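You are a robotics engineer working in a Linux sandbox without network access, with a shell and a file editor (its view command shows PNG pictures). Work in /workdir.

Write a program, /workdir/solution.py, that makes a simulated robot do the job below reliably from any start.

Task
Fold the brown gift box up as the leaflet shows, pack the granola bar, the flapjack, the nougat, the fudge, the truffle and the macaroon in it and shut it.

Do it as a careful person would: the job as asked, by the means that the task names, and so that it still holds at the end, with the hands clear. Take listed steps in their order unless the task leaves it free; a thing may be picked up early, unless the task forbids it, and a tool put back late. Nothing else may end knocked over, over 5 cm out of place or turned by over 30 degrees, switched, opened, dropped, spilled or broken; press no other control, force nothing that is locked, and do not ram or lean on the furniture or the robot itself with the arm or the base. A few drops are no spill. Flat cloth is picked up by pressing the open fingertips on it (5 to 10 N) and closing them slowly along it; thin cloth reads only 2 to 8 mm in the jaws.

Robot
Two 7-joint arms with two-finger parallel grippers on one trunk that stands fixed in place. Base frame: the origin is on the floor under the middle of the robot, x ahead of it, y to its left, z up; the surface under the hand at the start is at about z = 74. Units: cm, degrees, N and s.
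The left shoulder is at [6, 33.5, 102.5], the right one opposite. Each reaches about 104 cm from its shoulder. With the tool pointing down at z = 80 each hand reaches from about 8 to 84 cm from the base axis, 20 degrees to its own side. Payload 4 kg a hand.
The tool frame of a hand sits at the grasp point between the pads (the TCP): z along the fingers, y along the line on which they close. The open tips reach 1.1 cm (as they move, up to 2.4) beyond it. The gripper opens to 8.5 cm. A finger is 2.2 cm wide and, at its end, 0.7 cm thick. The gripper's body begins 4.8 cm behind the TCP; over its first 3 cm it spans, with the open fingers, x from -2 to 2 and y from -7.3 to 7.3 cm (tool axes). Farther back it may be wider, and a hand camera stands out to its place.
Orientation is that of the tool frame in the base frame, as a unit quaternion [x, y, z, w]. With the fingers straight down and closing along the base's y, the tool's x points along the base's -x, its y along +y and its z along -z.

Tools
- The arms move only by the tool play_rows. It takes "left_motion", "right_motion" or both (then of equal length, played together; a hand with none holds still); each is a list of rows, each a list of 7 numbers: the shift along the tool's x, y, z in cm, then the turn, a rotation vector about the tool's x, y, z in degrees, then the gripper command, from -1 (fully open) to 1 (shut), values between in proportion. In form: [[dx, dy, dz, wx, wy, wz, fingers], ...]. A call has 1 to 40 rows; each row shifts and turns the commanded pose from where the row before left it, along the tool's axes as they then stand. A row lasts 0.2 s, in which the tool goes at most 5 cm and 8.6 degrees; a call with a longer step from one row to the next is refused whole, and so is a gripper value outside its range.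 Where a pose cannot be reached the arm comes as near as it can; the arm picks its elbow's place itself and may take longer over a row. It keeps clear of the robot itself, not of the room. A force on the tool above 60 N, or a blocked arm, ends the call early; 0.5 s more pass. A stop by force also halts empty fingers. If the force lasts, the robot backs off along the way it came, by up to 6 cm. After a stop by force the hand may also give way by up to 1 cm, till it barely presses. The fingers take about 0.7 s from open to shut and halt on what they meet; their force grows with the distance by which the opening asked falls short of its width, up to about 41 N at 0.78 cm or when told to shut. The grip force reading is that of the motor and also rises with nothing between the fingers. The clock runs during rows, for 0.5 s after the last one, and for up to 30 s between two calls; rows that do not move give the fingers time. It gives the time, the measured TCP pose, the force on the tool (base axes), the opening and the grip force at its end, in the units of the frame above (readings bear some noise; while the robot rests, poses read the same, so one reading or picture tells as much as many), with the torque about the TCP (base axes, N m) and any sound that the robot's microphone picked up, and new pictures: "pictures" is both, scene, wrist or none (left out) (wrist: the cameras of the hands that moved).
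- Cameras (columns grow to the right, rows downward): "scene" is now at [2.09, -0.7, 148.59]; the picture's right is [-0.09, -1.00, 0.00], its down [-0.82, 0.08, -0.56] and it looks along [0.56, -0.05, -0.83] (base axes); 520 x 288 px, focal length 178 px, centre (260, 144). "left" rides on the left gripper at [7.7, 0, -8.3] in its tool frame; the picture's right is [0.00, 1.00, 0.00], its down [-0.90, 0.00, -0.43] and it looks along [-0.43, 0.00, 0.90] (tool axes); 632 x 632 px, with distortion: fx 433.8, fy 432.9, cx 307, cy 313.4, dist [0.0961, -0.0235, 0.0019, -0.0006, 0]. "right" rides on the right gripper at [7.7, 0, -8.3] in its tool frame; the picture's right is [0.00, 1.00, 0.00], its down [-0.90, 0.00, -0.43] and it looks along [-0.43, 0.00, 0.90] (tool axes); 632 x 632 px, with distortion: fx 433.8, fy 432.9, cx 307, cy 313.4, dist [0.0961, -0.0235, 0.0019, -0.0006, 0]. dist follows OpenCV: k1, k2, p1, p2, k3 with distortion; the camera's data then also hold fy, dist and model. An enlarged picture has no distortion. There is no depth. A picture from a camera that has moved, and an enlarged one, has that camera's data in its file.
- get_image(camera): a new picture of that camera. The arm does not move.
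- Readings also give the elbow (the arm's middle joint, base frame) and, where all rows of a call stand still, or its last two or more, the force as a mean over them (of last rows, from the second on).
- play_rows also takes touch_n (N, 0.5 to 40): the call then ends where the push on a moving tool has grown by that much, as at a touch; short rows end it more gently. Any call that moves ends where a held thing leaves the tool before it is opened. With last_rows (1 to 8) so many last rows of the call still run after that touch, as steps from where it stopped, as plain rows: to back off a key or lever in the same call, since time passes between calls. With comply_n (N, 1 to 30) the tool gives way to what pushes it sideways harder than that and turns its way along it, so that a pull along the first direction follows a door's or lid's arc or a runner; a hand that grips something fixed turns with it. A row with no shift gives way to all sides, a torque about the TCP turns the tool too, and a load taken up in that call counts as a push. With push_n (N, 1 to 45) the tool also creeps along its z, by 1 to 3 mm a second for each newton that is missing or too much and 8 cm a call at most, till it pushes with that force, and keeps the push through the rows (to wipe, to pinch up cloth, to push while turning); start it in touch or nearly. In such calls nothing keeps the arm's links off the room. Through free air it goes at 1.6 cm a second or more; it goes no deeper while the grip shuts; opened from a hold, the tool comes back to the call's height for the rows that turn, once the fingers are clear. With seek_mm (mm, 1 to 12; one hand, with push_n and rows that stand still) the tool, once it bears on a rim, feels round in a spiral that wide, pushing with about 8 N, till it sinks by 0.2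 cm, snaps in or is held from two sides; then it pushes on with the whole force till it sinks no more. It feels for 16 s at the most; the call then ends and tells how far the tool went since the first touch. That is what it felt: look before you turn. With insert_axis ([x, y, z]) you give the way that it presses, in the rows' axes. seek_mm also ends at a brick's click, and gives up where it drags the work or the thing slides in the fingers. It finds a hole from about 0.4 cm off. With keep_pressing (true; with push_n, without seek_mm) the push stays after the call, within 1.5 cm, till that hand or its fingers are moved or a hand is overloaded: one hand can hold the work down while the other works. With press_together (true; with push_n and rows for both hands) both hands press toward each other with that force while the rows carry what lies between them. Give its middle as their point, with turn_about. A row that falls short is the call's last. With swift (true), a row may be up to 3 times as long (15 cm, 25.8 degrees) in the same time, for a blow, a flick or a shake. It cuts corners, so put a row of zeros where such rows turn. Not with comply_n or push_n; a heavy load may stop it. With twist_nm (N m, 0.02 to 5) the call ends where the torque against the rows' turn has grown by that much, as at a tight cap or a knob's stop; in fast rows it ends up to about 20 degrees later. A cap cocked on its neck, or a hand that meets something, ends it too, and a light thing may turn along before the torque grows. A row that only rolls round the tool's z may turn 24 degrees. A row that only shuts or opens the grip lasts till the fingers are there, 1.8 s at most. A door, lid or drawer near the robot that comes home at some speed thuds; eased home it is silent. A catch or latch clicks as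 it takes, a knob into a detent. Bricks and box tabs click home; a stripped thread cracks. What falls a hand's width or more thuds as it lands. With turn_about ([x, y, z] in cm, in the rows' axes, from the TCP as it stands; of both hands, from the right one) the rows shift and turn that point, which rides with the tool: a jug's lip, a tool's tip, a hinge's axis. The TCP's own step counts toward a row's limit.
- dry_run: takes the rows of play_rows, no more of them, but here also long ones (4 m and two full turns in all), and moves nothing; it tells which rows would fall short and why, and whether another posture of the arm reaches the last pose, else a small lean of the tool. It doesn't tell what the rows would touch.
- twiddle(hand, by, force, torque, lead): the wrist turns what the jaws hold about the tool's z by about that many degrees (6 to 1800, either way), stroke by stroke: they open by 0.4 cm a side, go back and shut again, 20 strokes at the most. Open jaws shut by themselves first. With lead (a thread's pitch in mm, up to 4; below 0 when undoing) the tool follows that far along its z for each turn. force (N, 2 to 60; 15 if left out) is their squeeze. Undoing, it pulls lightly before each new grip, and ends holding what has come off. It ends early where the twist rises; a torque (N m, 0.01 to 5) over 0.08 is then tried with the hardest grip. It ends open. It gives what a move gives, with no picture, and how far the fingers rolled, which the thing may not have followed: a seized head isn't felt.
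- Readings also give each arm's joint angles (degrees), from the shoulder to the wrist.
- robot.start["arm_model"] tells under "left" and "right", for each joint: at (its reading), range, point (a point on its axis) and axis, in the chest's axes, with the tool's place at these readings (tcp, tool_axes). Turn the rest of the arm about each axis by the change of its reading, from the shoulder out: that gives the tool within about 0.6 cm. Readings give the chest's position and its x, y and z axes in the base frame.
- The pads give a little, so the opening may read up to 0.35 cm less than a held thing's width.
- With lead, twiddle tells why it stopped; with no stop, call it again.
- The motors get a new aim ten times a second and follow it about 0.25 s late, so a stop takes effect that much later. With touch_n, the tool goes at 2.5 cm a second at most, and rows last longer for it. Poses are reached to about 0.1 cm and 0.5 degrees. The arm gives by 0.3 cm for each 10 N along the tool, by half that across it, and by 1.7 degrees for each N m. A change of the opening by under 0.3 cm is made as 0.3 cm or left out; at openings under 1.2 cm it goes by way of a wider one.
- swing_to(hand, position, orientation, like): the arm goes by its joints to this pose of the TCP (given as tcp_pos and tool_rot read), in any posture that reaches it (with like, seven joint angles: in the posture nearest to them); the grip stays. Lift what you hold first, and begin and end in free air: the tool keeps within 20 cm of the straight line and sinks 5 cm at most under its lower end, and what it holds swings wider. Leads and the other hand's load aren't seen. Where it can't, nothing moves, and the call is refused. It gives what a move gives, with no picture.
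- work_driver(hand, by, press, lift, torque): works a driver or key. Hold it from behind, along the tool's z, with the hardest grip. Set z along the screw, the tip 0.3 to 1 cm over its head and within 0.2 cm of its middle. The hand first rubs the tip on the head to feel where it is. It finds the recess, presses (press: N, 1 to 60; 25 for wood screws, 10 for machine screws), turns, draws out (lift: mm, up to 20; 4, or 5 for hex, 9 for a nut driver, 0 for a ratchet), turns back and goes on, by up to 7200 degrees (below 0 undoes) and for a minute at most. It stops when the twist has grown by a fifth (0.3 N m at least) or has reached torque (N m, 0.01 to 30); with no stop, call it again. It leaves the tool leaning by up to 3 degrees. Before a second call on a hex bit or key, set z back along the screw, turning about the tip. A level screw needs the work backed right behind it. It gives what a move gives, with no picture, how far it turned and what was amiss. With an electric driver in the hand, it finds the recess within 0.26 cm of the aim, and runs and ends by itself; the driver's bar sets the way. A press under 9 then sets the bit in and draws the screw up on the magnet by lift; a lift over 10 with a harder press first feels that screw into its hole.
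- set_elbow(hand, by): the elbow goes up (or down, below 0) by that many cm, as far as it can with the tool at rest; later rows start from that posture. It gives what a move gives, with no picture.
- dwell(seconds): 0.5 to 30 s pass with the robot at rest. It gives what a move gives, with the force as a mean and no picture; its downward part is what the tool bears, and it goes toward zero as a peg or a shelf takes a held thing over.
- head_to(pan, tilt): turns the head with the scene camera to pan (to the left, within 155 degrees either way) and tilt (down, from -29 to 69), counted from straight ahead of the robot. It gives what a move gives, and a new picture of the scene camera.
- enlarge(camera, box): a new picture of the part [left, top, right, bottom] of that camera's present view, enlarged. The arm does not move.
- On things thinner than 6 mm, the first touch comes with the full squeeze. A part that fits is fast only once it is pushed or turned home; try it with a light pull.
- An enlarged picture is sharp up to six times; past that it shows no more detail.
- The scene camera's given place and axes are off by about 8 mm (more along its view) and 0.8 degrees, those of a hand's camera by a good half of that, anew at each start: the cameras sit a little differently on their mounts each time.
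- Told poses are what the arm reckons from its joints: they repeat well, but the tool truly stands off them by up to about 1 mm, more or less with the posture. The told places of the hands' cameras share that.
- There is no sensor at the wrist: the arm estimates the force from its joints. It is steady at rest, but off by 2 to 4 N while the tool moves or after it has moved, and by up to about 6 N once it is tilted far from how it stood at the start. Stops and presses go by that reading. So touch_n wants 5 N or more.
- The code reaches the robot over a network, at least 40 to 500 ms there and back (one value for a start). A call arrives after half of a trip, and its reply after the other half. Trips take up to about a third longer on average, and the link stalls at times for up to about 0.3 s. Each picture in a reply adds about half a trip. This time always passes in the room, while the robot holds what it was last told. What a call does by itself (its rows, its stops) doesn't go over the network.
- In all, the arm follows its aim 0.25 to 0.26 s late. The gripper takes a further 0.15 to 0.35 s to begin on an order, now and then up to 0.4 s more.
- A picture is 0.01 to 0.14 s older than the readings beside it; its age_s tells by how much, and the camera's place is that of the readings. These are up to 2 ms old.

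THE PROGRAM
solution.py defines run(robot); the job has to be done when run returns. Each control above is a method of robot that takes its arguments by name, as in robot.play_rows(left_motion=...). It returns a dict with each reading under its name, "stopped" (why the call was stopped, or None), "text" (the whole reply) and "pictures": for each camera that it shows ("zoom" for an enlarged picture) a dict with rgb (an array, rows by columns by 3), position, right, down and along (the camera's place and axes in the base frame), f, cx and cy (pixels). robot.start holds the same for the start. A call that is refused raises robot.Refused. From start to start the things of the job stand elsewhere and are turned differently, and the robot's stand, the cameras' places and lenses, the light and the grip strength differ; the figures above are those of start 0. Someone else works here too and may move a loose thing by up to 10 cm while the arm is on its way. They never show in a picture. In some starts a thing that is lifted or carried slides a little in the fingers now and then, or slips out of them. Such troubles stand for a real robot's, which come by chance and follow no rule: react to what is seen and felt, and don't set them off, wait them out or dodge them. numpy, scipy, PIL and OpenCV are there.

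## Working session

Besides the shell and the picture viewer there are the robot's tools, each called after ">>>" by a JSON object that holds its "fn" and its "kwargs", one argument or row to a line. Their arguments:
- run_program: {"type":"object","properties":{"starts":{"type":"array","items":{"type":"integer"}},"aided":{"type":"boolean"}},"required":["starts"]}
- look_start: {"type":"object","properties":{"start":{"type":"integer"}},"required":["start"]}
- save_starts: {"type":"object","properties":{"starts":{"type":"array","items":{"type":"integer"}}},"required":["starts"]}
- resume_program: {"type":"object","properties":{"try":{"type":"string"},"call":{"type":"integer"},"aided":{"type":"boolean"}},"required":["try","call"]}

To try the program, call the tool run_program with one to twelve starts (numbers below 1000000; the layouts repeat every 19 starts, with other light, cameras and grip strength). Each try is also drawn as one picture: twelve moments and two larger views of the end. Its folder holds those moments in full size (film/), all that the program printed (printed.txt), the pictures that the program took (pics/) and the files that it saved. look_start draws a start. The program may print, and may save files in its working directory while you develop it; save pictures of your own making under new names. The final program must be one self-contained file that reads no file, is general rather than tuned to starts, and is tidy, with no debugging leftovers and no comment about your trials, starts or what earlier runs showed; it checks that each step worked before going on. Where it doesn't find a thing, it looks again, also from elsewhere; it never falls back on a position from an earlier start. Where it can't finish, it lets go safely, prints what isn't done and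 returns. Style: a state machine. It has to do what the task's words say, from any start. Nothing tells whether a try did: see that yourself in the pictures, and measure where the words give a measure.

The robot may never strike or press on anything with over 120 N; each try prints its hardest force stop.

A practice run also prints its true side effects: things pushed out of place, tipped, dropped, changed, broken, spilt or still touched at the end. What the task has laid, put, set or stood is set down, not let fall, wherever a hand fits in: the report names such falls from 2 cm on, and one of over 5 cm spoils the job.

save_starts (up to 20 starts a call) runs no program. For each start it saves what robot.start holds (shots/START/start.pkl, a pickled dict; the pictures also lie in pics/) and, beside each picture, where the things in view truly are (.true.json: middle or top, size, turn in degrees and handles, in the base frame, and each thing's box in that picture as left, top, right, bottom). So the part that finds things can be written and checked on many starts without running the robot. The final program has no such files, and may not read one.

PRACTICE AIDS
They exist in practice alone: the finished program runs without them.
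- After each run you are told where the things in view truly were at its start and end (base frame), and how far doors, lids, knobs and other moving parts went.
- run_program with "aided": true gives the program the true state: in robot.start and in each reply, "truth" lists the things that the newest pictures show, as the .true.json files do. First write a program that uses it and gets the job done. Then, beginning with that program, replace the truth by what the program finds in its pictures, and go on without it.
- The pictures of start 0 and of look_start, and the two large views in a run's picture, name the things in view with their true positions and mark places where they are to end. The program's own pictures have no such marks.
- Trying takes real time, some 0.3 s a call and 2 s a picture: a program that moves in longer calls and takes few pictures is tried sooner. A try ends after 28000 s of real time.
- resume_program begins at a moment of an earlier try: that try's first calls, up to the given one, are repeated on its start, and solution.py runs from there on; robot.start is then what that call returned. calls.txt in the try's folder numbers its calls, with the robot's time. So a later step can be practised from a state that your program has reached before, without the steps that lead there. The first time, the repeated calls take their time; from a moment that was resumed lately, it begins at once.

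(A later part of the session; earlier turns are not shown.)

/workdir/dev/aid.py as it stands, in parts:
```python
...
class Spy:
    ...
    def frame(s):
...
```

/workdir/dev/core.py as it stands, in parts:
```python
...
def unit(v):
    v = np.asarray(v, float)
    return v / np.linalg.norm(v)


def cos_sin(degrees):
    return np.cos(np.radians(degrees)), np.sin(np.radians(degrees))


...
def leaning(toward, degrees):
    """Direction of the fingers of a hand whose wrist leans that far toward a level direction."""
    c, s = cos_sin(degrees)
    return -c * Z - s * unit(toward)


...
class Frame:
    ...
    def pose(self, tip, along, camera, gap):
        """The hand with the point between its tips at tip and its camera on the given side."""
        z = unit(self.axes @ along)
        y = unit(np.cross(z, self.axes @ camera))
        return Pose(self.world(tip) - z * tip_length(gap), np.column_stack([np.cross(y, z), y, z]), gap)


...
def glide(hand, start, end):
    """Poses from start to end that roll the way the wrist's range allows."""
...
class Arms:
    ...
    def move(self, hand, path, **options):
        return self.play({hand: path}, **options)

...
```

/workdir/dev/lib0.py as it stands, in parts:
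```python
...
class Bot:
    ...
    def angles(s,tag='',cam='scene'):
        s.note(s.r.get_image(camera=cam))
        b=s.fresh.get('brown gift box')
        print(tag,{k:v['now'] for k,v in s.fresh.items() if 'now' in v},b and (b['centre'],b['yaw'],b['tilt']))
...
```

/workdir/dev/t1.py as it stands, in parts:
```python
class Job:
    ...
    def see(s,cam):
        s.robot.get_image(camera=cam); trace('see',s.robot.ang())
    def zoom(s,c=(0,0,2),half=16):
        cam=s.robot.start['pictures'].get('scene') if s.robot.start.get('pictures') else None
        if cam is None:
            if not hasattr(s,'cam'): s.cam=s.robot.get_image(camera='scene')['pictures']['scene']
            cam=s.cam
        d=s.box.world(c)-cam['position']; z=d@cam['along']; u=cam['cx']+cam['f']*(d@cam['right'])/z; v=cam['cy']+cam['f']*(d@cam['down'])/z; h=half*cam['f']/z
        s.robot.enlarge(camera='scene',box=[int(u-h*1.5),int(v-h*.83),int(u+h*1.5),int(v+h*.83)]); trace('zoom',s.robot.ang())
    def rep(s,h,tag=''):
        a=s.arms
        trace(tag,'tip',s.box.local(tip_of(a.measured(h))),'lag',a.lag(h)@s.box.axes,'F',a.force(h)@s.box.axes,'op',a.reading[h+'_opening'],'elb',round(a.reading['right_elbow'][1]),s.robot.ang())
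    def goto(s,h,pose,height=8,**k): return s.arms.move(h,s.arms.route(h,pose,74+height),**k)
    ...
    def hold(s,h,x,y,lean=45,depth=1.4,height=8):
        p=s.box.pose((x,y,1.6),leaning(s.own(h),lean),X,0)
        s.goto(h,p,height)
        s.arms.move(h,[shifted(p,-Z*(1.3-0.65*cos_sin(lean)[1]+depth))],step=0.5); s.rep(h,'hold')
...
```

```bash
cd /workdir && dev/pr 200
```

```text
== /workdir/runs/016_start10
hold tip [-0.04  0.45  0.6 ] lag [-0.04 -0.04  1.23] F [-1.27  4.84 23.  ] op 0.0 elb -29 #3 t=10  box [41.8, -7.4, 74.1] 2.0 0
edge tip [14.77 -3.91  0.07] lag [ 0.35 -0.03  0.27] F [ 5.7  -0.16 -0.9 ] op 3.99 elb -24 #5 t=15  box [41.8, -7.5, 74.1] 1.0 0
A up tip [14.5  -4.05  0.8 ] lag [ 0.35 -0.17  0.21] F [ 7.49 -0.3  -2.2 ] op 3.96 elb -29 #6 t=17 rs=12 box [41.7, -7.5, 74.1] 1.0 0
B in tip [14.41 -4.4   0.37] lag [ 0.37 -0.28  0.15] F [ 7.43 -2.5  -2.6 ] op 3.99 elb -24 #7 t=19 rs=10 box [41.6, -7.6, 74.1] 1.0 0
over tip [ 6.73 -4.    2.93] lag [ 0.07 -0.    0.49] F [ 1.89 -0.25  5.6 ] op 4.03 elb -24 #9 t=31 rbe=-5 rfe=-5 rs=137 box [41.6, -7.6, 74.1] 1.0 0
rest tip [11.77 -4.04  6.12] lag [-0.11 -0.03  0.2 ] F [-0.18  0.81  1.  ] op 3.99 elb -25 #10 t=32 rs=81 box [41.6, -7.6, 74.1] 1.0 0
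edge tip [-15.46  -4.01  -0.04] lag [-1.03 -0.13  0.16] F [-15.46   3.02   5.6 ] op 4.03 elb -18 #12 t=38 rs=81 box [41.6, -7.6, 74.1] 1.0 0
A up tip [-14.89  -3.94   0.63] lag [-0.1  -0.06  0.15] F [-0.2  0.2  0.7] op 3.99 elb -22 #13 t=40 rs=81 box [41.6, -7.6, 74.1] 1.0 0
B in tip [-14.75  -4.26   0.3 ] lag [-0.05 -0.14  0.19] F [-1.9   0.33  1.2 ] op 3.99 elb -19 #14 t=42 rs=81 box [41.6, -7.6, 74.1] 1.0 0
over tip [-7.39 -4.05  2.49] lag [-0.07 -0.06  0.16] F [-0.51 -0.69  0.9 ] op 3.99 elb -23 #16 t=54 rs=81 box [41.7, -7.6, 74.1] 1.0 0
rest tip [-12.69  -4.11   5.93] lag [-0.14 -0.11  0.12] F [-0.71 -0.49 -1.4 ] op 3.99 elb -25 #17 t=56 rs=81 box [41.7, -7.6, 74.1] 1.0 0
zoom #18 t=56 rs=81 box [41.7, -7.6, 74.1] 1.0 0
ear tip [-5.87 -5.29  1.94] lag [-0.08 -0.07  0.14] F [ 0.4 -0.3  0.1] op 0.0 elb -23 #21 t=67 rs=81 box [41.7, -7.6, 74.1] 1.0 0
rest tip [-5.36 -9.42  1.9 ] lag [-0.09 -0.12  0.1 ] F [-0.41 -0.7   1.1 ] op 0.0 elb -26 #22 t=68 rs=81 box [41.7, -7.6, 74.1] 1.0 0
ear tip [ 5.76 -5.31  1.97] lag [-0.05 -0.08  0.17] F [-0.42 -1.5   0.4 ] op 0.0 elb -25 #25 t=80 rfe=147 rs=77 box [41.7, -7.6, 74.1] 1.0 0
rest tip [ 5.16 -9.36  1.97] lag [-0.11 -0.05  0.17] F [-0.42 -1.3  -0.5 ] op 0.0 elb -28 #26 t=81 rfe=90 rs=77 box [41.7, -7.6, 74.1] 1.0 0
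hold tip [-0.01 -6.12  0.25] lag [-0.02 -0.12  0.95] F [-3.34 -3.16 19.6 ] op 0.0 elb -24 #30 t=90 rfe=86 rs=77 box [41.7, -7.5, 74.1] 1.0 0
ear tip [-5.89  5.25  1.84] lag [-0.08  0.02  0.04] F [-1.6  -0.28 -1.5 ] op 0.0 elb -24 #33 t=101 rfe=86 rs=77 box [41.7, -7.5, 74.1] 1.0 0
rest tip [-5.35  9.31  1.9 ] lag [-0.07  0.01  0.1 ] F [-1.1  -0.09 -2.1 ] op 0.0 elb -24 #34 t=102 rfe=86 rs=77 box [41.7, -7.5, 74.1] 1.0 0
ear tip [5.75 5.24 1.85] lag [-0.05  0.01  0.05] F [-0.8   0.21 -0.7 ] op 0.0 elb -24 #37 t=114 rbe=-2 rfe=85 rs=57 box [37.8, -12.1, 74.1] 23.0 0
rest tip [5.17 9.26 1.93] lag [-0.1  -0.05  0.13] F [-0.89  0.71 -0.3 ] op 0.0 elb -24 #38 t=115 rbe=-2 rfe=85 rs=57 box [37.8, -12.1, 74.1] 23.0 0
zoom #41 t=119 rbe=-2 rfe=85 rs=57 box [37.8, -12.1, 74.2] 23.0 0
== /workdir/runs/016_start14
hold tip [-0.01 -0.41  0.57] lag [-0.    0.07  1.19] F [-0.9  -4.21 25.6 ] op 0.0 elb -25 #3 t=10  box [46.7, -3.3, 74.1] -174.0 0
edge tip [14.73  3.91  0.06] lag [0.32 0.03 0.26] F [5.77 1.66 2.5 ] op 3.99 elb -20 #5 t=15  box [46.7, -3.3, 74.1] -174.0 0
A up tip [14.57  3.98  0.6 ] lag [0.45 0.09 0.02] F [ 7.15 -1.23 -3.8 ] op 3.96 elb -24 #6 t=17 ls=10 box [46.6, -3.4, 74.1] -175.0 0
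B in tip [14.45  4.39  0.23] lag [0.43 0.27 0.02] F [ 7.54  3.13 -2.4 ] op 3.99 elb -19 #7 t=19 ls=9 box [46.6, -3.4, 74.1] -175.0 0
over tip [6.91 4.01 2.76] lag [0.28 0.02 0.33] F [3.82 3.18 6.5 ] op 3.99 elb -20 #9 t=31 lbe=-6 lfe=-6 ls=137 box [46.6, -3.4, 74.1] -175.0 0
rest tip [11.87  4.05  5.85] lag [ 0.03  0.06 -0.06] F [-1.71  1.04 -0.3 ] op 3.99 elb -21 #10 t=33 ls=81 box [46.6, -3.4, 74.1] -175.0 0
edge tip [-14.82   3.85   0.03] lag [-0.42 -0.02  0.23] F [-10.3    0.76   9.  ] op 4.03 elb -17 #12 t=38 ls=81 box [46.6, -3.4, 74.1] -175.0 0
A up tip [-14.64   3.95   0.4 ] lag [-0.44  0.07 -0.15] F [-5.95 -0.89 -2.8 ] op 3.99 elb -22 #13 t=40 ls=81 rs=7 box [46.7, -3.4, 74.1] -175.0 0
B in tip [-14.55   4.3    0.05] lag [-0.45  0.18 -0.13] F [-5.52  2.45  0.7 ] op 3.99 elb -19 #14 t=42 ls=81 rs=6 box [46.7, -3.4, 74.1] -175.0 0
over tip [-6.85  3.97  2.57] lag [-0.14 -0.02  0.17] F [-4.97 -0.51  7.1 ] op 4.03 elb -21 #16 t=54 ls=81 rbe=-9 rfe=-9 rs=139 box [46.9, -3.4, 74.1] -174.0 0
rest tip [-11.93   4.     5.8 ] lag [-0.01  0.   -0.08] F [ 0.82  2.18 -1.7 ] op 3.99 elb -22 #17 t=56 ls=81 rs=82 box [46.9, -3.4, 74.1] -174.0 0
zoom #18 t=56 ls=81 rs=82 box [46.9, -3.4, 74.1] -174.0 0
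ear tip [-5.78  5.3   1.71] lag [ 0.02  0.06 -0.09] F [-0.75  3.44 -0.6 ] op 0.0 elb -21 #21 t=68 ls=81 rbe=148 rs=79 box [46.9, -3.4, 74.1] -174.0 0
rest tip [-5.3   9.3   1.76] lag [-0.02 -0.   -0.04] F [-0.45 -0.55 -0.8 ] op 0.0 elb -23 #22 t=69 ls=81 rbe=90 rs=79 box [46.9, -3.4, 74.1] -174.0 0
ear tip [5.74 5.3  1.74] lag [-0.05  0.06 -0.06] F [-3.44  2.27 -0.4 ] op 0.0 elb -21 #25 t=81 lbe=148 ls=77 rbe=86 rs=79 box [46.9, -3.4, 74.1] -174.0 0
rest tip [5.21 9.32 1.78] lag [-0.06  0.01 -0.02] F [ 0.92  0.8  -0.1 ] op 0.0 elb -24 #26 t=83 lbe=90 ls=77 rbe=86 rs=79 box [46.9, -3.4, 74.1] -174.0 0
hold tip [-0.01  6.03  0.25] lag [-0.01  0.03  0.95] F [-5.34  4.09 20.1 ] op 0.0 elb -21 #30 t=91 lbe=86 ls=77 rbe=86 rs=79 box [46.9, -3.4, 74.1] -174.0 0
ear tip [-5.73 -5.18  1.8 ] lag [0.07 0.05 0.  ] F [ 0.36 -1.57  1.8 ] op 0.0 elb -21 #33 t=103 lbe=86 ls=77 rbe=86 rfe=148 rs=79 box [46.9, -3.3, 74.1] -174.0 0
rest tip [-5.22 -9.25  1.78] lag [ 0.05  0.06 -0.02] F [0.1  0.01 0.9 ] op 0.0 elb -21 #34 t=105 lbe=86 rbe=86 rfe=87 rs=79 box [46.9, -3.3, 74.1] -174.0 0
ear tip [ 5.82 -5.19  1.81] lag [0.01 0.04 0.01] F [-0.43 -1.65  0.9 ] op 0.0 elb -21 #37 t=117 lbe=86 lfe=151 ls=76 rbe=86 rs=79 box [46.8, -3.4, 74.1] -173.0 0
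rest tip [ 5.36 -9.27  1.78] lag [ 0.08  0.04 -0.02] F [-0.    2.01  0.5 ] op 0.0 elb -21 #38 t=118 lbe=86 lfe=89 ls=76 rbe=86 box [46.8, -3.4, 74.1] -173.0 0
zoom #41 t=122 lbe=86 lfe=88 rbe=86 rfe=86 box [46.8, -3.4, 74.2] -173.0 0
== /workdir/runs/016_start9
hold tip [0.02 0.42 0.62] lag [ 0.03 -0.06  1.24] F [-0.6   6.92 27.2 ] op 0.0 elb -26 #3 t=11  box [39.9, -2.8, 74.1] 2.0 0
edge tip [14.81 -3.82  0.01] lag [0.39 0.05 0.21] F [6.41 0.31 1.6 ] op 3.99 elb -20 #5 t=16  box [39.9, -2.8, 74.1] 2.0 0
A up tip [14.63 -3.9   0.53] lag [ 0.44 -0.02 -0.  ] F [ 7.01  0.2  -2.1 ] op 3.99 elb -25 #6 t=18 rs=10 box [39.8, -2.9, 74.1] 1.0 0
B in tip [14.59 -4.28  0.18] lag [ 0.51 -0.17  0.02] F [ 6.27 -0.98 -1.1 ] op 3.99 elb -20 #7 t=20 rs=9 box [39.8, -2.9, 74.1] 1.0 0
over tip [ 6.92 -3.97  2.76] lag [0.22 0.02 0.38] F [ 0.55 -1.62  4.9 ] op 4.03 elb -20 #9 t=33 rbe=-6 rfe=-6 rs=138 box [39.7, -2.9, 74.1] 1.0 0
rest tip [11.85 -3.97  5.82] lag [-0.06  0.03 -0.04] F [ 0.2  -0.11  0.5 ] op 3.99 elb -21 #10 t=35 rs=81 box [39.7, -2.9, 74.1] 1.0 0
edge tip [-14.78  -3.84   0.  ] lag [-0.37  0.03  0.2 ] F [-6.68  1.42  9.2 ] op 4.03 elb -15 #12 t=40 rs=81 box [39.7, -2.9, 74.1] 1.0 0
A up tip [-14.63  -3.92   0.39] lag [-0.47 -0.04 -0.13] F [-5.67  1.7  -1.8 ] op 3.99 elb -19 #13 t=42 ls=7 rs=81 box [39.8, -2.9, 74.1] 1.0 0
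B in tip [-14.57  -4.31   0.02] lag [-0.52 -0.18 -0.13] F [-5.31 -0.61 -0.3 ] op 3.99 elb -16 #14 t=45 ls=7 rs=81 box [39.9, -3.0, 74.1] 2.0 0
over tip [-6.88 -3.94  2.57] lag [-0.21  0.06  0.2 ] F [-4.2   0.28  7.4 ] op 4.03 elb -20 #16 t=57 lbe=-10 lfe=-10 ls=139 rs=81 box [40.0, -3.0, 74.1] 2.0 0
rest tip [-11.96  -4.01   5.76] lag [-0.07 -0.01 -0.09] F [ 0.18 -1.1  -1.1 ] op 3.99 elb -21 #17 t=59 ls=82 rs=81 box [40.0, -3.0, 74.1] 2.0 0
zoom #18 t=59 ls=82 rs=81 box [40.0, -3.0, 74.1] 2.0 0
ear tip [-5.9  -5.18  1.72] lag [-0.09  0.06 -0.08] F [ 0.18 -0.61 -0.6 ] op 0.0 elb -20 #21 t=72 lfe=151 ls=78 rs=81 box [40.0, -3.0, 74.1] 2.0 0
rest tip [-5.33 -9.24  1.75] lag [-0.05  0.06 -0.05] F [-1.34 -1.16 -1.1 ] op 0.0 elb -22 #22 t=73 lfe=92 ls=78 rs=81 box [40.0, -3.0, 74.1] 2.0 0
ear tip [ 5.7  -5.17  1.79] lag [-0.1   0.06 -0.01] F [-1.44 -1.16 -0.4 ] op 0.0 elb -21 #25 t=86 lfe=88 ls=78 rfe=148 rs=78 box [40.0, -3.0, 74.1] 2.0 0
rest tip [ 5.19 -9.28  1.74] lag [-0.08  0.02 -0.06] F [-1.7   0.15  0.2 ] op 0.0 elb -24 #26 t=87 lfe=88 ls=78 rfe=92 rs=78 box [40.0, -3.0, 74.1] 2.0 0
hold tip [-0.04 -6.01  0.19] lag [-0.05 -0.01  0.89] F [-5.63 -4.03 22.9 ] op 0.0 elb -21 #30 t=96 lfe=88 ls=78 rfe=87 rs=78 box [39.9, -2.9, 74.1] 2.0 0
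ear tip [-5.78  5.23  1.84] lag [ 0.02 -0.    0.04] F [ 0.55  1.68 -1.2 ] op 0.0 elb -21 #33 t=108 lbe=148 lfe=88 ls=79 rfe=87 box [40.0, -2.9, 74.1] 2.0 0
rest tip [-5.36  9.25  1.8 ] lag [-0.08 -0.05  0.  ] F [ 1.42  0.56 -1.  ] op 0.0 elb -21 #34 t=110 lbe=87 lfe=88 ls=78 rfe=87 box [40.0, -2.9, 74.1] 2.0 0
ear tip [5.75 5.18 1.79] lag [-0.04 -0.06 -0.01] F [ 0.55  1.48 -1.8 ] op 0.0 elb -21 #37 t=122 lfe=88 rbe=147 rfe=87 rs=77 box [40.0, -2.9, 74.1] 2.0 0
rest tip [5.24 9.21 1.8 ] lag [-0.03 -0.1   0.  ] F [ 1.24  1.36 -0.7 ] op 0.0 elb -21 #38 t=124 lfe=88 rbe=86 rfe=87 rs=77 box [40.0, -2.9, 74.1] 2.0 0
zoom #41 t=128 lbe=87 lfe=88 rbe=86 rfe=87 box [40.0, -2.9, 74.2] 2.0 0
```

View /workdir/runs/016_start10/film.png

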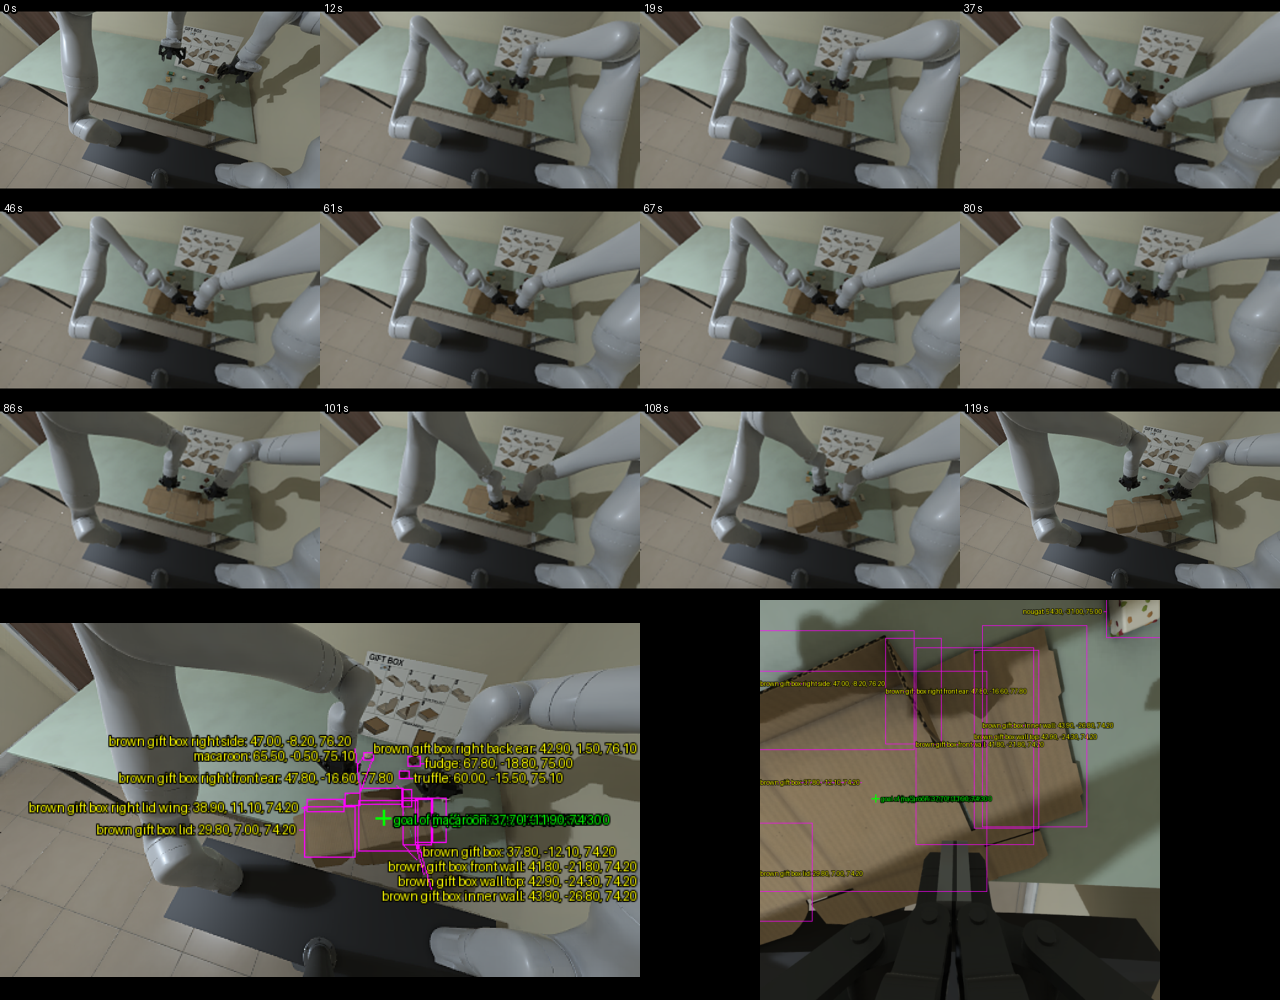

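```bash
cd /workdir && sed -n 28,42p runs/016_start10/calls.txt | cut -c1-200; ls runs/016_start10 runs/016_start10/pics; cat runs/016_start10/printed.txt | head
```

```text
28 86.2 s play_rows
29 87.8 s play_rows
30 89.5 s play_rows
31 91.4 s play_rows
32 95.0 s play_rows
33 100.7 s dwell
34 102.1 s play_rows
35 104.3 s play_rows
36 108.0 s play_rows
37 113.6 s dwell
38 115.1 s play_rows
39 116.9 s play_rows
40 119.0 s play_rows
41 119.1 s enlarge
runs/016_start10:
calls.txt
film
film.png
log.txt
pics
printed.txt
solution.py

runs/016_start10/pics:
000_left.json
000_left.png
000_right.json
000_right.png
000_scene.json
000_scene.png
025_zoom.json
025_zoom.png
057_zoom.json
057_zoom.png
```

```bash
cd /workdir
cat >> dev/t1.py <<'E'
    def jaw(s,e,r,z,gap=0.,lean=0,x=0.):
        """inner finger's inner tip edge at distance r from the box middle along e; the other finger is farther out"""
        along=leaning(e,lean); across=unit(e-along*(e@along))
        return s.box.pose(X*x+e*r+Z*z+across*gap/2,along,X,gap)
    def lift_chain(s,h,e,L,top,press=.6):
        a=s.arms; H=8.15+.65
        at=lambda r,z: s.jaw(e,H+r,z,0,-3)
        s.goto(h,at(L+.8,1.2),7)
        a.move(h,[at(L+.8,-.2),at(L-press,-.2)],step=.4,rest=1); s.rep(h,'edge')
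        a.move(h,[at((L-press)*cos_sin(t)[0],(L-press)*cos_sin(t)[1]) for t in np.linspace(0,top,20)],rest=2); s.rep(h,'lifted')
        return at
    def front_up(s):
        a=s.arms; h=s.F; s.box=s.robot.frame()
        s.hold(s.K,0,2,lean=45 if s.K=='left' else 0,depth=1.2)
        at=s.lift_chain(h,-Y,10.15,50)
        a.move(h,[at(10.9*cos_sin(t)[0],10.9*cos_sin(t)[1]) for t in (40,30,20,10)],step=1.5); s.rep(h,'off')
        a.move(h,[at(10.15*cos_sin(t)[0]+.75,10.15*cos_sin(t)[1]-1.6) for t in range(20,91,7)]); s.rep(h,'up')
E
cat > dev/e10.py <<'E'
def run(robot):
    s=Job(robot); a=s.arms; h=s.F
    s.front_up(); s.zoom((0,-6,3),9)
    for r,z,g in ((7.5,8.3,0),(6.5,7.5,0),(5.8,6.5,0),(5.4,5.5,0),(5.4,4.8,0)):
        a.move(h,[s.jaw(-Y,r,z,g)],step=.6); s.rep(h,'roll')
    s.zoom((0,-6,3),9); s.see(s.K); s.see(s.F)
E
dev/mk dev/e10.py
```

```text
(no output)
```

>>> {"fn": "resume_program", "kwargs": {
  "try": "016_start9",
  "call": 40,
  "aided": true
}}

```text
start 9: the program ran to its end; ended at 159 s after 17 calls; force stops 0; side effects: gift box is still touched; picture: runs/017_start9/film.png
truly, at the start (base frame, cm): brown gift box middle [39.9, -2.8, 74.1], turned 2.0 degrees; granola bar middle [65.5, 21.9, 74.8], turned 134.0 degrees; brown gift box inside top [39.9, -2.6, 74.3], turned 2.0 degrees; flapjack middle [58.9, 7.9, 74.9], turned 7.0 degrees; nougat middle [57.1, -19.9, 75.0], turned 150.0 degrees; fudge middle [67.4, -6.0, 75.0], turned 7.0 degrees; truffle middle [64.5, -23.3, 75.1], turned 149.0 degrees; macaroon middle [60.0, -6.2, 75.1], turned 59.0 degrees; brown gift box back wall middle [39.6, 7.8, 74.1], turned to -0.0 degrees (shut 90.0, open 0.0); brown gift box lid middle [39.3, 17.8, 74.1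], turned to 0.0 degrees (shut 90.0, open 0.0); brown gift box right lid wing middle [49.3, 18.4, 74.1], turned to 0.0 degrees (shut 90.0, open 0.0); brown gift box right back ear middle [50.6, 8.0, 74.1], turned to 0.0 degrees (shut 90.0, open 0.0); brown gift box inner wall middle [40.3, -18.8, 74.1], turned to 0.0 degrees (shut 90.0, open 0.0); brown gift box wall top middle [40.3, -16.1, 74.1], turned to -0.0 degrees (shut 90.0, open 0.0); brown gift box lid flap middle [39.0, 27.4, 74.1], turned to 0.0 degrees (shut 90.0, open 0.0); brown gift box left lid wing middle [29.2, 17.9, 74.1], turned to 0.0 degrees (shut 90.0, open 0.0)
truly, at the end (base frame, cm): brown gift box middle [40.0, -2.9, 74.1], turned 2.0 degrees; granola bar middle [65.5, 21.9, 74.8], turned 134.0 degrees; brown gift box inside top [40.0, -2.7, 74.3], turned 2.0 degrees; flapjack middle [58.9, 7.9, 74.9], turned 7.0 degrees; nougat middle [57.1, -19.9, 75.0], turned 150.0 degrees; fudge middle [67.4, -6.0, 75.0], turned 7.0 degrees; truffle middle [64.5, -23.3, 75.1], turned 149.0 degrees; macaroon middle [60.0, -6.2, 75.1], turned 59.0 degrees; brown gift box back wall middle [39.7, 7.7, 74.2], turned to 0.0 degrees (shut 90.0, open 0.0); brown gift box left back ear middle [33.2, 4.9, 77.0], turned to 86.6 degrees (shut 90.0, open 0.0); brown gift box right back ear middle [46.3, 5.3, 77.1], turned to 85.5 degrees (shut 90.0, open 0.0); brown gift box left front ear middle [33.9, -11.0, 77.1], turned to 88.2 degrees (shut 90.0, open 0.0); brown gift box right front ear middle [46.6, -10.7, 77.2], turned to 86.8 degrees (shut 90.0, open 0.0); brown gift box front wall middle [40.3, -13.5, 74.2], turned to 0.8 degrees (shut 90.0, open 0.0); brown gift box left side middle [30.8, -3.2,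 76.5], turned to 78.5 degrees (shut 90.0, open 0.0); brown gift box right side middle [49.2, -2.6, 76.5], turned to 76.6 degrees (shut 90.0, open 0.0)
truly, parts that move: brown gift box back wall turns from 90 (shut) to 0 (open) degrees: -0 at the start, -0 to -0 on the way, 0 at the end; brown gift box lid turns from 90 (shut) to 0 (open) degrees: 0 at the start, 0 to 0 on the way, -0 at the end; brown gift box right lid wing turns from 90 (shut) to 0 (open) degrees: 0 at the start, 0 to 0 on the way, -0 at the end; brown gift box right back ear turns from 90 (shut) to 0 (open) degrees: 0 at the start, -6.3 to 148.3 on the way, 85.5 at the end; brown gift box inner wall turns from 90 (shut) to 0 (open) degrees: 0 at the start, -0.6 to 0 on the way, -0.6 at the end; brown gift box wall top turns from 90 (shut) to 0 (open) degrees: -0 at the start, -0.5 to -0 on the way, -0.5 at the end; brown gift box lid flap turns from 90 (shut) to 0 (open) degrees: 0 at the start, 0 to 0 on the way, 0 at the end; brown gift box left lid wing turns from 90 (shut) to 0 (open) degrees: 0 at the start, 0 to 0 on the way, 0 at the end
```

```bash
cd /workdir && dev/pr 220; ls runs/017*/pics; cat dev/mont
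```

```text
== /workdir/runs/017_start9
hold tip [0.04 2.01 0.63] lag [0.05 0.03 1.05] F [ 1.23  3.86 21.8 ] op 0.0 elb -29 #2 t=133 lbe=87 lfe=88 ls=78 rbe=86 rfe=87 rs=77 box [40.0, -2.9, 74.1] 2.0 0
edge tip [ -0.01 -18.85  -0.03] lag [-0.   -0.47  0.17] F [ -0.53 -10.19   5.7 ] op 0.0 elb -26 #4 t=138 lbe=87 ls=78 rbe=86 rs=77 box [40.0, -2.9, 74.1] 2.0 0
lifted tip [ -0.03 -14.87   7.36] lag [-0.03  0.07  0.05] F [ 0.07 -0.8   0.3 ] op 0.0 elb -27 #5 t=143 lbe=87 ls=78 rbe=86 rs=77 box [40.0, -2.9, 74.1] 2.0 0
off tip [ -0.04 -19.5    1.82] lag [-0.04  0.03 -0.07] F [-1.56 -1.95  0.  ] op 0.0 elb -28 #6 t=146 lbe=87 ls=78 rbe=86 rs=77 box [40.0, -2.9, 74.1] 2.0 0
up tip [-0.07 -9.47  8.54] lag [-0.07  0.08 -0.01] F [-1.36 -1.86 -0.1 ] op 0.0 elb -25 #7 t=149 lbe=87 lfe=88 ls=78 rbe=86 rfe=87 rs=77 box [40.0, -2.9, 74.1] 2.0 0
zoom #9 t=149 lbe=87 lfe=88 ls=78 rbe=86 rfe=87 rs=77 box [40.0, -2.9, 74.1] 2.0 0
roll tip [ 0.01 -7.49  8.27] lag [ 0.01  0.02 -0.03] F [ 0.67 -0.92 -1.1 ] op 0.0 elb -25 #10 t=152 lbe=87 lfe=88 ls=78 rbe=86 rfe=87 rs=77 box [40.0, -2.9, 74.1] 2.0 0
roll tip [-0.01 -6.45  7.53] lag [-0.01  0.06  0.03] F [ 0.87 -0.93 -1.3 ] op 0.0 elb -24 #11 t=153 lbe=87 lfe=88 ls=78 rbe=86 rfe=87 rs=77 box [40.0, -2.9, 74.1] 2.0 0
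roll tip [ 0.02 -5.77  6.49] lag [ 0.02  0.04 -0.01] F [ 1.07 -0.94 -0.6 ] op 0.0 elb -23 #12 t=155 lbe=87 lfe=88 ls=78 rbe=86 rfe=87 rs=77 box [40.0, -2.9, 74.1] 2.0 0
roll tip [-0.04 -5.44  5.49] lag [-0.04 -0.03 -0.01] F [ 0.05 -1.7  -0.4 ] op 0.0 elb -22 #13 t=156 lbe=87 lfe=88 ls=78 rbe=86 rfe=87 rs=77 box [40.0, -2.9, 74.1] 2.0 0
roll tip [-0.06 -5.38  4.74] lag [-0.06  0.03 -0.06] F [-0.23 -0.79  0.3 ] op 0.0 elb -22 #14 t=157 lbe=87 lfe=88 ls=78 rbe=86 rfe=87 rs=77 box [40.0, -2.9, 74.1] 2.0 0
zoom #15 t=157 lbe=87 lfe=88 ls=78 rbe=86 rfe=87 rs=77 box [40.0, -2.9, 74.1] 2.0 0
see #16 t=157 lbe=87 lfe=88 ls=78 rbe=86 rfe=87 rs=77 box [40.0, -2.9, 74.1] 2.0 0
see #17 t=157 lbe=87 lfe=88 ls=78 rbe=86 rfe=87 rs=77 box [40.0, -2.9, 74.1] 2.0 0
067_scene.json
067_scene.png
068_zoom.json
068_zoom.png
075_zoom.json
075_zoom.png
076_left.json
076_left.png
077_right.json
077_right.png
#!/usr/bin/env python3
import sys,glob,cv2,numpy as np
# mont cols scale files...
cols=int(sys.argv[1]); sc=float(sys.argv[2]); fs=sys.argv[3:]
ims=[]
for f in fs:
    im=cv2.imread(f); im=(255*(im/255)**0.75).astype(np.uint8)
    if ims: im=cv2.resize(im,ims[0].shape[1::-1],interpolation=cv2.INTER_AREA)
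    else: im=cv2.resize(im,None,fx=sc,fy=sc,interpolation=cv2.INTER_AREA if sc<1 else cv2.INTER_CUBIC)
    cv2.putText(im,f.split('/')[-1][:-4],(3,12),0,0.4,(0,255,255),1); ims.append(im)
while len(ims)%cols: ims.append(ims[0]*0)
cv2.imwrite('/workdir/tmp/a.png',np.vstack([np.hstack(ims[i:i+cols]) for i in range(0,len(ims),cols)]))
```

```bash
cd /workdir && python - <<'E'
s=open('/workdir/dev/t1.py').read()
i=s.index("    def lift_chain"); 
s=s[:i]+'''    def lift_chain(s,h,out,L,top,press=.5):
        a=s.arms; e=X; hinge=out*8.15
        def two(ra,za,rb,zb):
            pa=hinge+out*ra+Z*za-e*2.65; pb=hinge+out*rb+Z*zb+e*2.65; u=unit(pb-pa)
            along=unit(-Z+u*u[2]); n=np.cross(u,along); n*=np.sign(n@out)
            return s.box.pose((pa+pb)/2+n*1.1,along,-n,4.)
        s.goto(h,two(L+.8,1.2,L+1.4,1.2),7)
        a.move(h,[two(L+.8,-.2,L+1.4,-.2),two(L-.4,-.2,L+.2,-.2)],step=.4,rest=1); s.rep(h,'edge')
        lag=a.lag(h)@s.box.axes; hinge=hinge+out*(lag@out-.33); z=lag[2]-.2; R=L-press
        a.move(h,[two(R,z-.1,R+.6,z-.1),two(R-.05,z+1.1,R+.55,z+.15)],step=.2,rest=1); s.rep(h,'A up')
        a.move(h,[two(R-.05,z+1.1,R-.05,z+.15),two(R+.5,z+1.1,R-.1,z+.15),two(R+.5,z+.15,R-.1,z+.15)],step=.2,rest=1); s.rep(h,'B in')
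        at=lambda r,zz: two(r,z+zz,r,z+zz)
        a.move(h,[at(L*cos_sin(t)[0]-np.interp(t,[25,50],[press,.3]),L*cos_sin(t)[1]-.9) for t in np.linspace(8,top,14)],rest=3); s.rep(h,'lifted')
        return at
    def front_up(s):
        a=s.arms; h=s.F; s.box=s.robot.frame()
        s.hold(s.K,0,3.5,lean=45 if s.K=='left' else 0,depth=1.2); L=10.15
        at=s.lift_chain(h,-Y,L,48)
        a.move(h,[at(L*cos_sin(t)[0]+d,L*cos_sin(t)[1]-.9) for t,d in ((40,0),(30,.3),(20,1),(20,2.5))],step=1.5); s.rep(h,'off')
        at=lambda r,z: s.jaw(-Y,8.15+1.4+r,z)
        a.move(h,glide(h,a.aim[h],at(12,2))+[at(L*cos_sin(t)[0],L*cos_sin(t)[1]-1.6) for t in range(20,91,7)]); s.rep(h,'up')
'''
open('/workdir/dev/t1.py','w').write(s)
E
dev/mk dev/e10.py
```

```text
(no output)
```

>>> {"fn": "resume_program", "kwargs": {
  "try": "016_start9",
  "call": 40,
  "aided": true
}}

```text
start 9: the program ran to its end; ended at 167 s after 19 calls; force stops 0; side effects: gift box inner is still touched; gift box is still touched; picture: runs/018_start9/film.png
truly, at the start (base frame, cm): brown gift box middle [39.9, -2.8, 74.1], turned 2.0 degrees; granola bar middle [65.5, 21.9, 74.8], turned 134.0 degrees; brown gift box inside top [39.9, -2.6, 74.3], turned 2.0 degrees; flapjack middle [58.9, 7.9, 74.9], turned 7.0 degrees; nougat middle [57.1, -19.9, 75.0], turned 150.0 degrees; fudge middle [67.4, -6.0, 75.0], turned 7.0 degrees; truffle middle [64.5, -23.3, 75.1], turned 149.0 degrees; macaroon middle [60.0, -6.2, 75.1], turned 59.0 degrees; brown gift box back wall middle [39.6, 7.8, 74.1], turned to -0.0 degrees (shut 90.0, open 0.0); brown gift box lid middle [39.3, 17.8, 74.1], turned to 0.0 degrees (shut 90.0, open 0.0); brown gift box right lid wing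 middle [49.3, 18.4, 74.1], turned to 0.0 degrees (shut 90.0, open 0.0); brown gift box right back ear middle [50.6, 8.0, 74.1], turned to 0.0 degrees (shut 90.0, open 0.0); brown gift box inner wall middle [40.3, -18.8, 74.1], turned to 0.0 degrees (shut 90.0, open 0.0); brown gift box wall top middle [40.3, -16.1, 74.1], turned to -0.0 degrees (shut 90.0, open 0.0); brown gift box lid flap middle [39.0, 27.4, 74.1], turned to 0.0 degrees (shut 90.0, open 0.0); brown gift box left lid wing middle [29.2, 17.9, 74.1], turned to 0.0 degrees (shut 90.0, open 0.0)
truly, at the end (base frame, cm): brown gift box middle [40.0, -2.9, 74.1], turned 2.0 degrees; granola bar middle [65.5, 21.9, 74.8], turned 134.0 degrees; brown gift box inside top [40.0, -2.7, 74.3], turned 2.0 degrees; flapjack middle [58.9, 7.9, 74.9], turned 7.0 degrees; nougat middle [57.1, -19.9, 75.0], turned 150.0 degrees; fudge middle [67.4, -6.0, 75.0], turned 7.0 degrees; truffle middle [64.5, -23.3, 75.1], turned 149.0 degrees; macaroon middle [60.0, -6.2, 75.1], turned 59.0 degrees; brown gift box inner wall middle [40.1, -8.1, 79.3], turned to 55.8 degrees (shut 90.0, open 0.0); brown gift box wall top middle [40.2, -10.7, 79.2], turned to 36.8 degrees (shut 90.0, open 0.0); brown gift box back wall middle [39.7, 7.7, 74.1], turned to 0.0 degrees (shut 90.0, open 0.0); brown gift box front wall middle [40.2, -10.9, 76.6], turned to 91.4 degrees (shut 90.0, open 0.0); brown gift box left back ear middle [33.4, 4.9, 76.9], turned to 86.6 degrees (shut 90.0, open 0.0); brown gift box right back ear middle [46.1, 5.4, 76.9], turned to 85.5 degrees (shut 90.0, open 0.0); brown gift box left front ear middle [34.1, -10.5, 77.0], turned to 96.9 degrees (shut 90.0, open 0.0); brown gift box right front ear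 middle [46.4, -10.1, 77.0], turned to 97.5 degrees (shut 90.0, open 0.0)
truly, parts that move: brown gift box back wall turns from 90 (shut) to 0 (open) degrees: -0 at the start, -0 to -0 on the way, 0 at the end; brown gift box lid turns from 90 (shut) to 0 (open) degrees: 0 at the start, 0 to 0 on the way, -0 at the end; brown gift box right lid wing turns from 90 (shut) to 0 (open) degrees: 0 at the start, 0 to 0 on the way, 0 at the end; brown gift box right back ear turns from 90 (shut) to 0 (open) degrees: 0 at the start, 0 to 85.5 on the way, 85.5 at the end; brown gift box inner wall turns from 90 (shut) to 0 (open) degrees: 0 at the start, 0 to 55.8 on the way, 55.8 at the end; brown gift box wall top turns from 90 (shut) to 0 (open) degrees: -0 at the start, -0 to 42.4 on the way, 36.8 at the end; brown gift box lid flap turns from 90 (shut) to 0 (open) degrees: 0 at the start, 0 to 0 on the way, 0 at the end; brown gift box left lid wing turns from 90 (shut) to 0 (open) degrees: 0 at the start, 0 to 0 on the way, 0 at the end
```

```bash
cd /workdir && dev/pr 220; d=$(ls -d runs/* | tail -1); dev/mont 2 1 $d/pics/*zoom.png
```

```text
== /workdir/runs/018_start9
hold tip [0.02 3.5  0.63] lag [0.02 0.02 1.04] F [ 1.01  3.37 24.1 ] op 0.0 elb -29 #2 t=133 lbe=87 lfe=88 ls=78 rbe=86 rfe=87 rs=77 box [40.0, -2.8, 74.1] 2.0 0
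edge tip [ -0.17 -19.62   0.01] lag [-0.04 -0.31  0.21] F [-2.13 -7.14  5.4 ] op 4.03 elb -33 #4 t=139 lbe=87 lfe=88 ls=78 rbe=86 rfe=87 rs=77 box [40.0, -2.9, 74.1] 2.0 0
A up tip [ -0.22 -19.49   0.61] lag [-0.09 -0.35 -0.02] F [-1.21 -6.56  1.  ] op 3.99 elb -37 #5 t=142 fw=4 iw=2 lbe=87 lfe=88 ls=78 rbe=86 rfe=87 rs=77 wt=2 box [40.0, -2.9, 74.1] 2.0 0
B in tip [  0.1  -19.54   0.09] lag [-0.01 -0.45 -0.07] F [ 1.92 -8.67 -0.6 ] op 3.99 elb -34 #6 t=144 fw=4 iw=2 lbe=87 lfe=88 ls=78 rbe=86 rfe=87 rs=77 wt=3 box [40.0, -2.8, 74.1] 2.0 0
lifted tip [ -0.05 -15.77   6.66] lag [-0.05 -0.06  0.01] F [ 0.01 -2.9  -0.5 ] op 3.99 elb -34 #7 t=148 fw=40 iw=10 lbe=87 lfe=88 ls=78 rbe=86 rfe=87 rs=77 wt=11 box [40.0, -2.8, 74.1] 2.0 0
off tip [ -0.12 -21.2    2.63] lag [-0.11  0.07  0.05] F [-0.38  0.51 -1.  ] op 3.99 elb -37 #8 t=151 fw=17 iw=1 lbe=87 lfe=88 ls=78 rbe=86 rfe=87 rs=77 wt=1 box [40.0, -2.8, 74.1] 2.0 0
up tip [-0.08 -9.5   8.87] lag [-0.08  0.06  0.32] F [-2.03 -3.94  4.5 ] op 0.0 elb -25 #9 t=156 fw=64 iw=13 lbe=87 lfe=88 ls=78 rbe=86 rfe=87 rs=77 wt=34 box [40.0, -2.8, 74.1] 2.0 0
zoom #11 t=156 fw=64 iw=13 lbe=87 lfe=88 ls=78 rbe=86 rfe=87 rs=77 wt=34 box [40.0, -2.8, 74.1] 2.0 0
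roll tip [-0.   -7.43  8.62] lag [-0.    0.07  0.32] F [-2.34 -1.23  4.6 ] op 0.0 elb -23 #12 t=159 fw=76 iw=12 lbe=87 lfe=88 ls=78 rbe=86 rfe=87 rs=77 wt=37 box [40.0, -2.8, 74.1] 2.0 0
roll tip [-0.02 -6.38  7.77] lag [-0.02  0.12  0.27] F [-1.03 -1.07  3.4 ] op 0.0 elb -23 #13 t=160 fw=84 iw=11 lbe=87 lfe=88 ls=78 rbe=86 rfe=90 rs=77 wt=42 box [40.0, -2.9, 74.1] 2.0 0
roll tip [-0.01 -5.79  6.95] lag [-0.01  0.01  0.45] F [-1.49 -2.75  6.2 ] op 0.0 elb -22 #14 t=162 fw=92 iw=14 lbe=87 lfe=98 ls=79 rbe=86 rfe=101 rs=78 wt=41 box [40.0, -2.9, 74.1] 2.0 0
roll tip [-0.01 -5.42  6.05] lag [-0.01 -0.02  0.55] F [-1.11 -3.57  7.6 ] op 0.0 elb -21 #15 t=163 fw=92 iw=40 lbe=87 lfe=97 ls=80 rbe=86 rfe=102 rs=79 wt=36 box [40.0, -2.9, 74.1] 2.0 0
roll tip [ 0.   -5.36  5.5 ] lag [-0.01  0.04  0.7 ] F [-1.49 -2.95 10.5 ] op 0.0 elb -21 #16 t=165 fw=92 iw=56 lbe=87 lfe=97 ls=80 rbe=86 rfe=97 rs=80 wt=35 box [40.0, -2.9, 74.1] 2.0 0
zoom #17 t=165 fw=92 iw=56 lbe=87 lfe=97 ls=81 rbe=86 rfe=97 rs=81 wt=35 box [40.0, -2.9, 74.1] 2.0 0
see #18 t=165 fw=92 iw=56 lfe=97 ls=81 rbe=86 rfe=97 rs=81 wt=36 box [40.0, -2.9, 74.1] 2.0 0
see #19 t=165 fw=91 iw=56 lbe=87 lfe=97 ls=81 rbe=86 rfe=97 rs=81 wt=36 box [40.0, -2.9, 74.1] 2.0 0
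```

View /workdir/tmp/a.png

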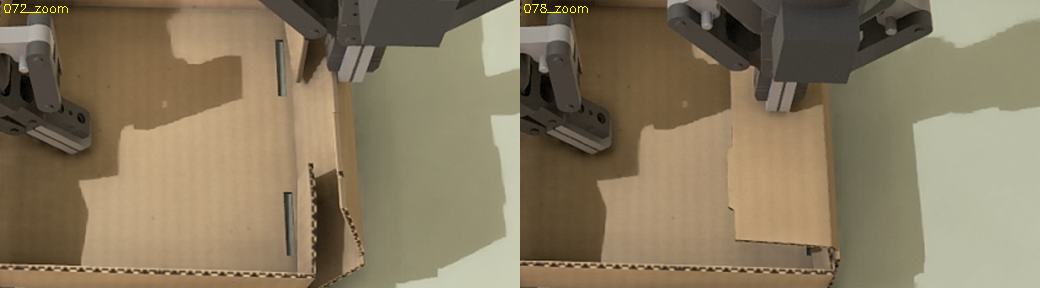

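```bash
cd /workdir && sed -i 's/at=lambda r,z: s.jaw(-Y,8.15+1.4+r,z)/at=lambda r,z: s.jaw(-Y,8.15+1.4+r,z,5)/' dev/t1.py && cat > dev/e10.py <<'E'
def run(robot):
    s=Job(robot); a=s.arms; h=s.F
    s.front_up()
    a.move(h,[s.jaw(-Y,r,z,5) for r,z in ((7.5,8.3),(6.5,7.5),(5.8,6.5),(5.4,5.5))],step=.6); s.rep(h,'roll')
    for i,(r,z,g) in enumerate(((5.4,4.5,5),(5.4,3.5,5),(5.4,3.5,4),(5.4,3.5,3),(5.5,2.8,2.8),(5.7,2.0,2.6),(6.1,1.5,2.2),(6.7,1.5,1.6),(7.1,1.5,1.2),(7.5,1.5,.6))):
        a.move(h,[s.jaw(-Y,r,z,g)],step=.3,rest=3); s.rep(h,'roll')
        if i in(3,6): s.zoom((0,-6,3),9)
    s.zoom((0,-6,3),9)
    a.move(h,[s.jaw(-Y,6.3,1.5,3)],rest=4); s.rep(h,'open')
    a.move(h,[s.jaw(-Y,6.3,9,3)],rest=4); s.rep(h,'open'); s.zoom((0,-6,3),9)
E
dev/mk dev/e10.py
```

```text
(no output)
```

>>> {"fn": "resume_program", "kwargs": {
  "try": "016_start9",
  "call": 40,
  "aided": true
}}

```text
start 9: the program ran to its end; ended at 187 s after 27 calls; force stops 0; side effects: gift box inner is still touched; gift box is still touched; picture: runs/019_start9/film.png
truly, at the start (base frame, cm): brown gift box middle [39.9, -2.8, 74.1], turned 2.0 degrees; granola bar middle [65.5, 21.9, 74.8], turned 134.0 degrees; brown gift box inside top [39.9, -2.6, 74.3], turned 2.0 degrees; flapjack middle [58.9, 7.9, 74.9], turned 7.0 degrees; nougat middle [57.1, -19.9, 75.0], turned 150.0 degrees; fudge middle [67.4, -6.0, 75.0], turned 7.0 degrees; truffle middle [64.5, -23.3, 75.1], turned 149.0 degrees; macaroon middle [60.0, -6.2, 75.1], turned 59.0 degrees; brown gift box back wall middle [39.6, 7.8, 74.1], turned to -0.0 degrees (shut 90.0, open 0.0); brown gift box lid middle [39.3, 17.8, 74.1], turned to 0.0 degrees (shut 90.0, open 0.0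); brown gift box right lid wing middle [49.3, 18.4, 74.1], turned to 0.0 degrees (shut 90.0, open 0.0); brown gift box right back ear middle [50.6, 8.0, 74.1], turned to 0.0 degrees (shut 90.0, open 0.0); brown gift box inner wall middle [40.3, -18.8, 74.1], turned to 0.0 degrees (shut 90.0, open 0.0); brown gift box wall top middle [40.3, -16.1, 74.1], turned to -0.0 degrees (shut 90.0, open 0.0); brown gift box lid flap middle [39.0, 27.4, 74.1], turned to 0.0 degrees (shut 90.0, open 0.0); brown gift box left lid wing middle [29.2, 17.9, 74.1], turned to 0.0 degrees (shut 90.0, open 0.0)
truly, at the end (base frame, cm): brown gift box middle [39.9, -2.6, 74.2], turned 2.0 degrees; granola bar middle [65.5, 21.9, 74.8], turned 134.0 degrees; brown gift box inside top [39.9, -2.5, 74.3], turned 2.0 degrees; flapjack middle [58.9, 7.9, 74.9], turned 7.0 degrees; fudge middle [67.4, -6.0, 75.0], turned 7.0 degrees; macaroon middle [60.0, -6.2, 75.1], turned 59.0 degrees; brown gift box inner wall middle [40.2, -12.7, 80.9], turned to 1.5 degrees (shut 90.0, open 0.0); brown gift box back wall middle [39.6, 7.9, 74.1], turned to -0.0 degrees (shut 90.0, open 0.0); brown gift box right back ear middle [46.0, 5.6, 76.9], turned to 85.3 degrees (shut 90.0, open 0.0); brown gift box left back ear middle [33.4, 5.2, 76.9], turned to 86.4 degrees (shut 90.0, open 0.0); brown gift box wall top middle [40.2, -13.6, 78.3], turned to 55.4 degrees (shut 90.0, open 0.0); brown gift box front wall middle [40.2, -12.2, 76.1], turned to 52.8 degrees (shut 90.0, open 0.0); brown gift box right front ear middle [46.2, -10.4, 77.0], turned to 86.9 degrees (shut 90.0, open 0.0); brown gift box left front ear middle [34.0, -10.7, 76.9], turned to 88.3 degrees (shut 90.0, open 0.0); brown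 gift box right side middle [48.9, -2.4, 76.5], turned to 81.5 degrees (shut 90.0, open 0.0); brown gift box left side middle [30.9, -2.9, 76.5], turned to 82.4 degrees (shut 90.0, open 0.0)
truly, parts that move: brown gift box back wall turns from 90 (shut) to 0 (open) degrees: -0 at the start, -0 to -0 on the way, -0 at the end; brown gift box lid turns from 90 (shut) to 0 (open) degrees: 0 at the start, 0 to 0 on the way, -0 at the end; brown gift box right lid wing turns from 90 (shut) to 0 (open) degrees: 0 at the start, 0 to 0 on the way, 0 at the end; brown gift box right back ear turns from 90 (shut) to 0 (open) degrees: 0 at the start, 0 to 85.5 on the way, 85.3 at the end; brown gift box inner wall turns from 90 (shut) to 0 (open) degrees: 0 at the start, 0 to 13.1 on the way, 1.5 at the end; brown gift box wall top turns from 90 (shut) to 0 (open) degrees: -0 at the start, -0 to 94.7 on the way, 55.4 at the end; brown gift box lid flap turns from 90 (shut) to 0 (open) degrees: 0 at the start, 0 to 0 on the way, 0 at the end; brown gift box left lid wing turns from 90 (shut) to 0 (open) degrees: 0 at the start, 0 to 0 on the way, 0 at the end
```

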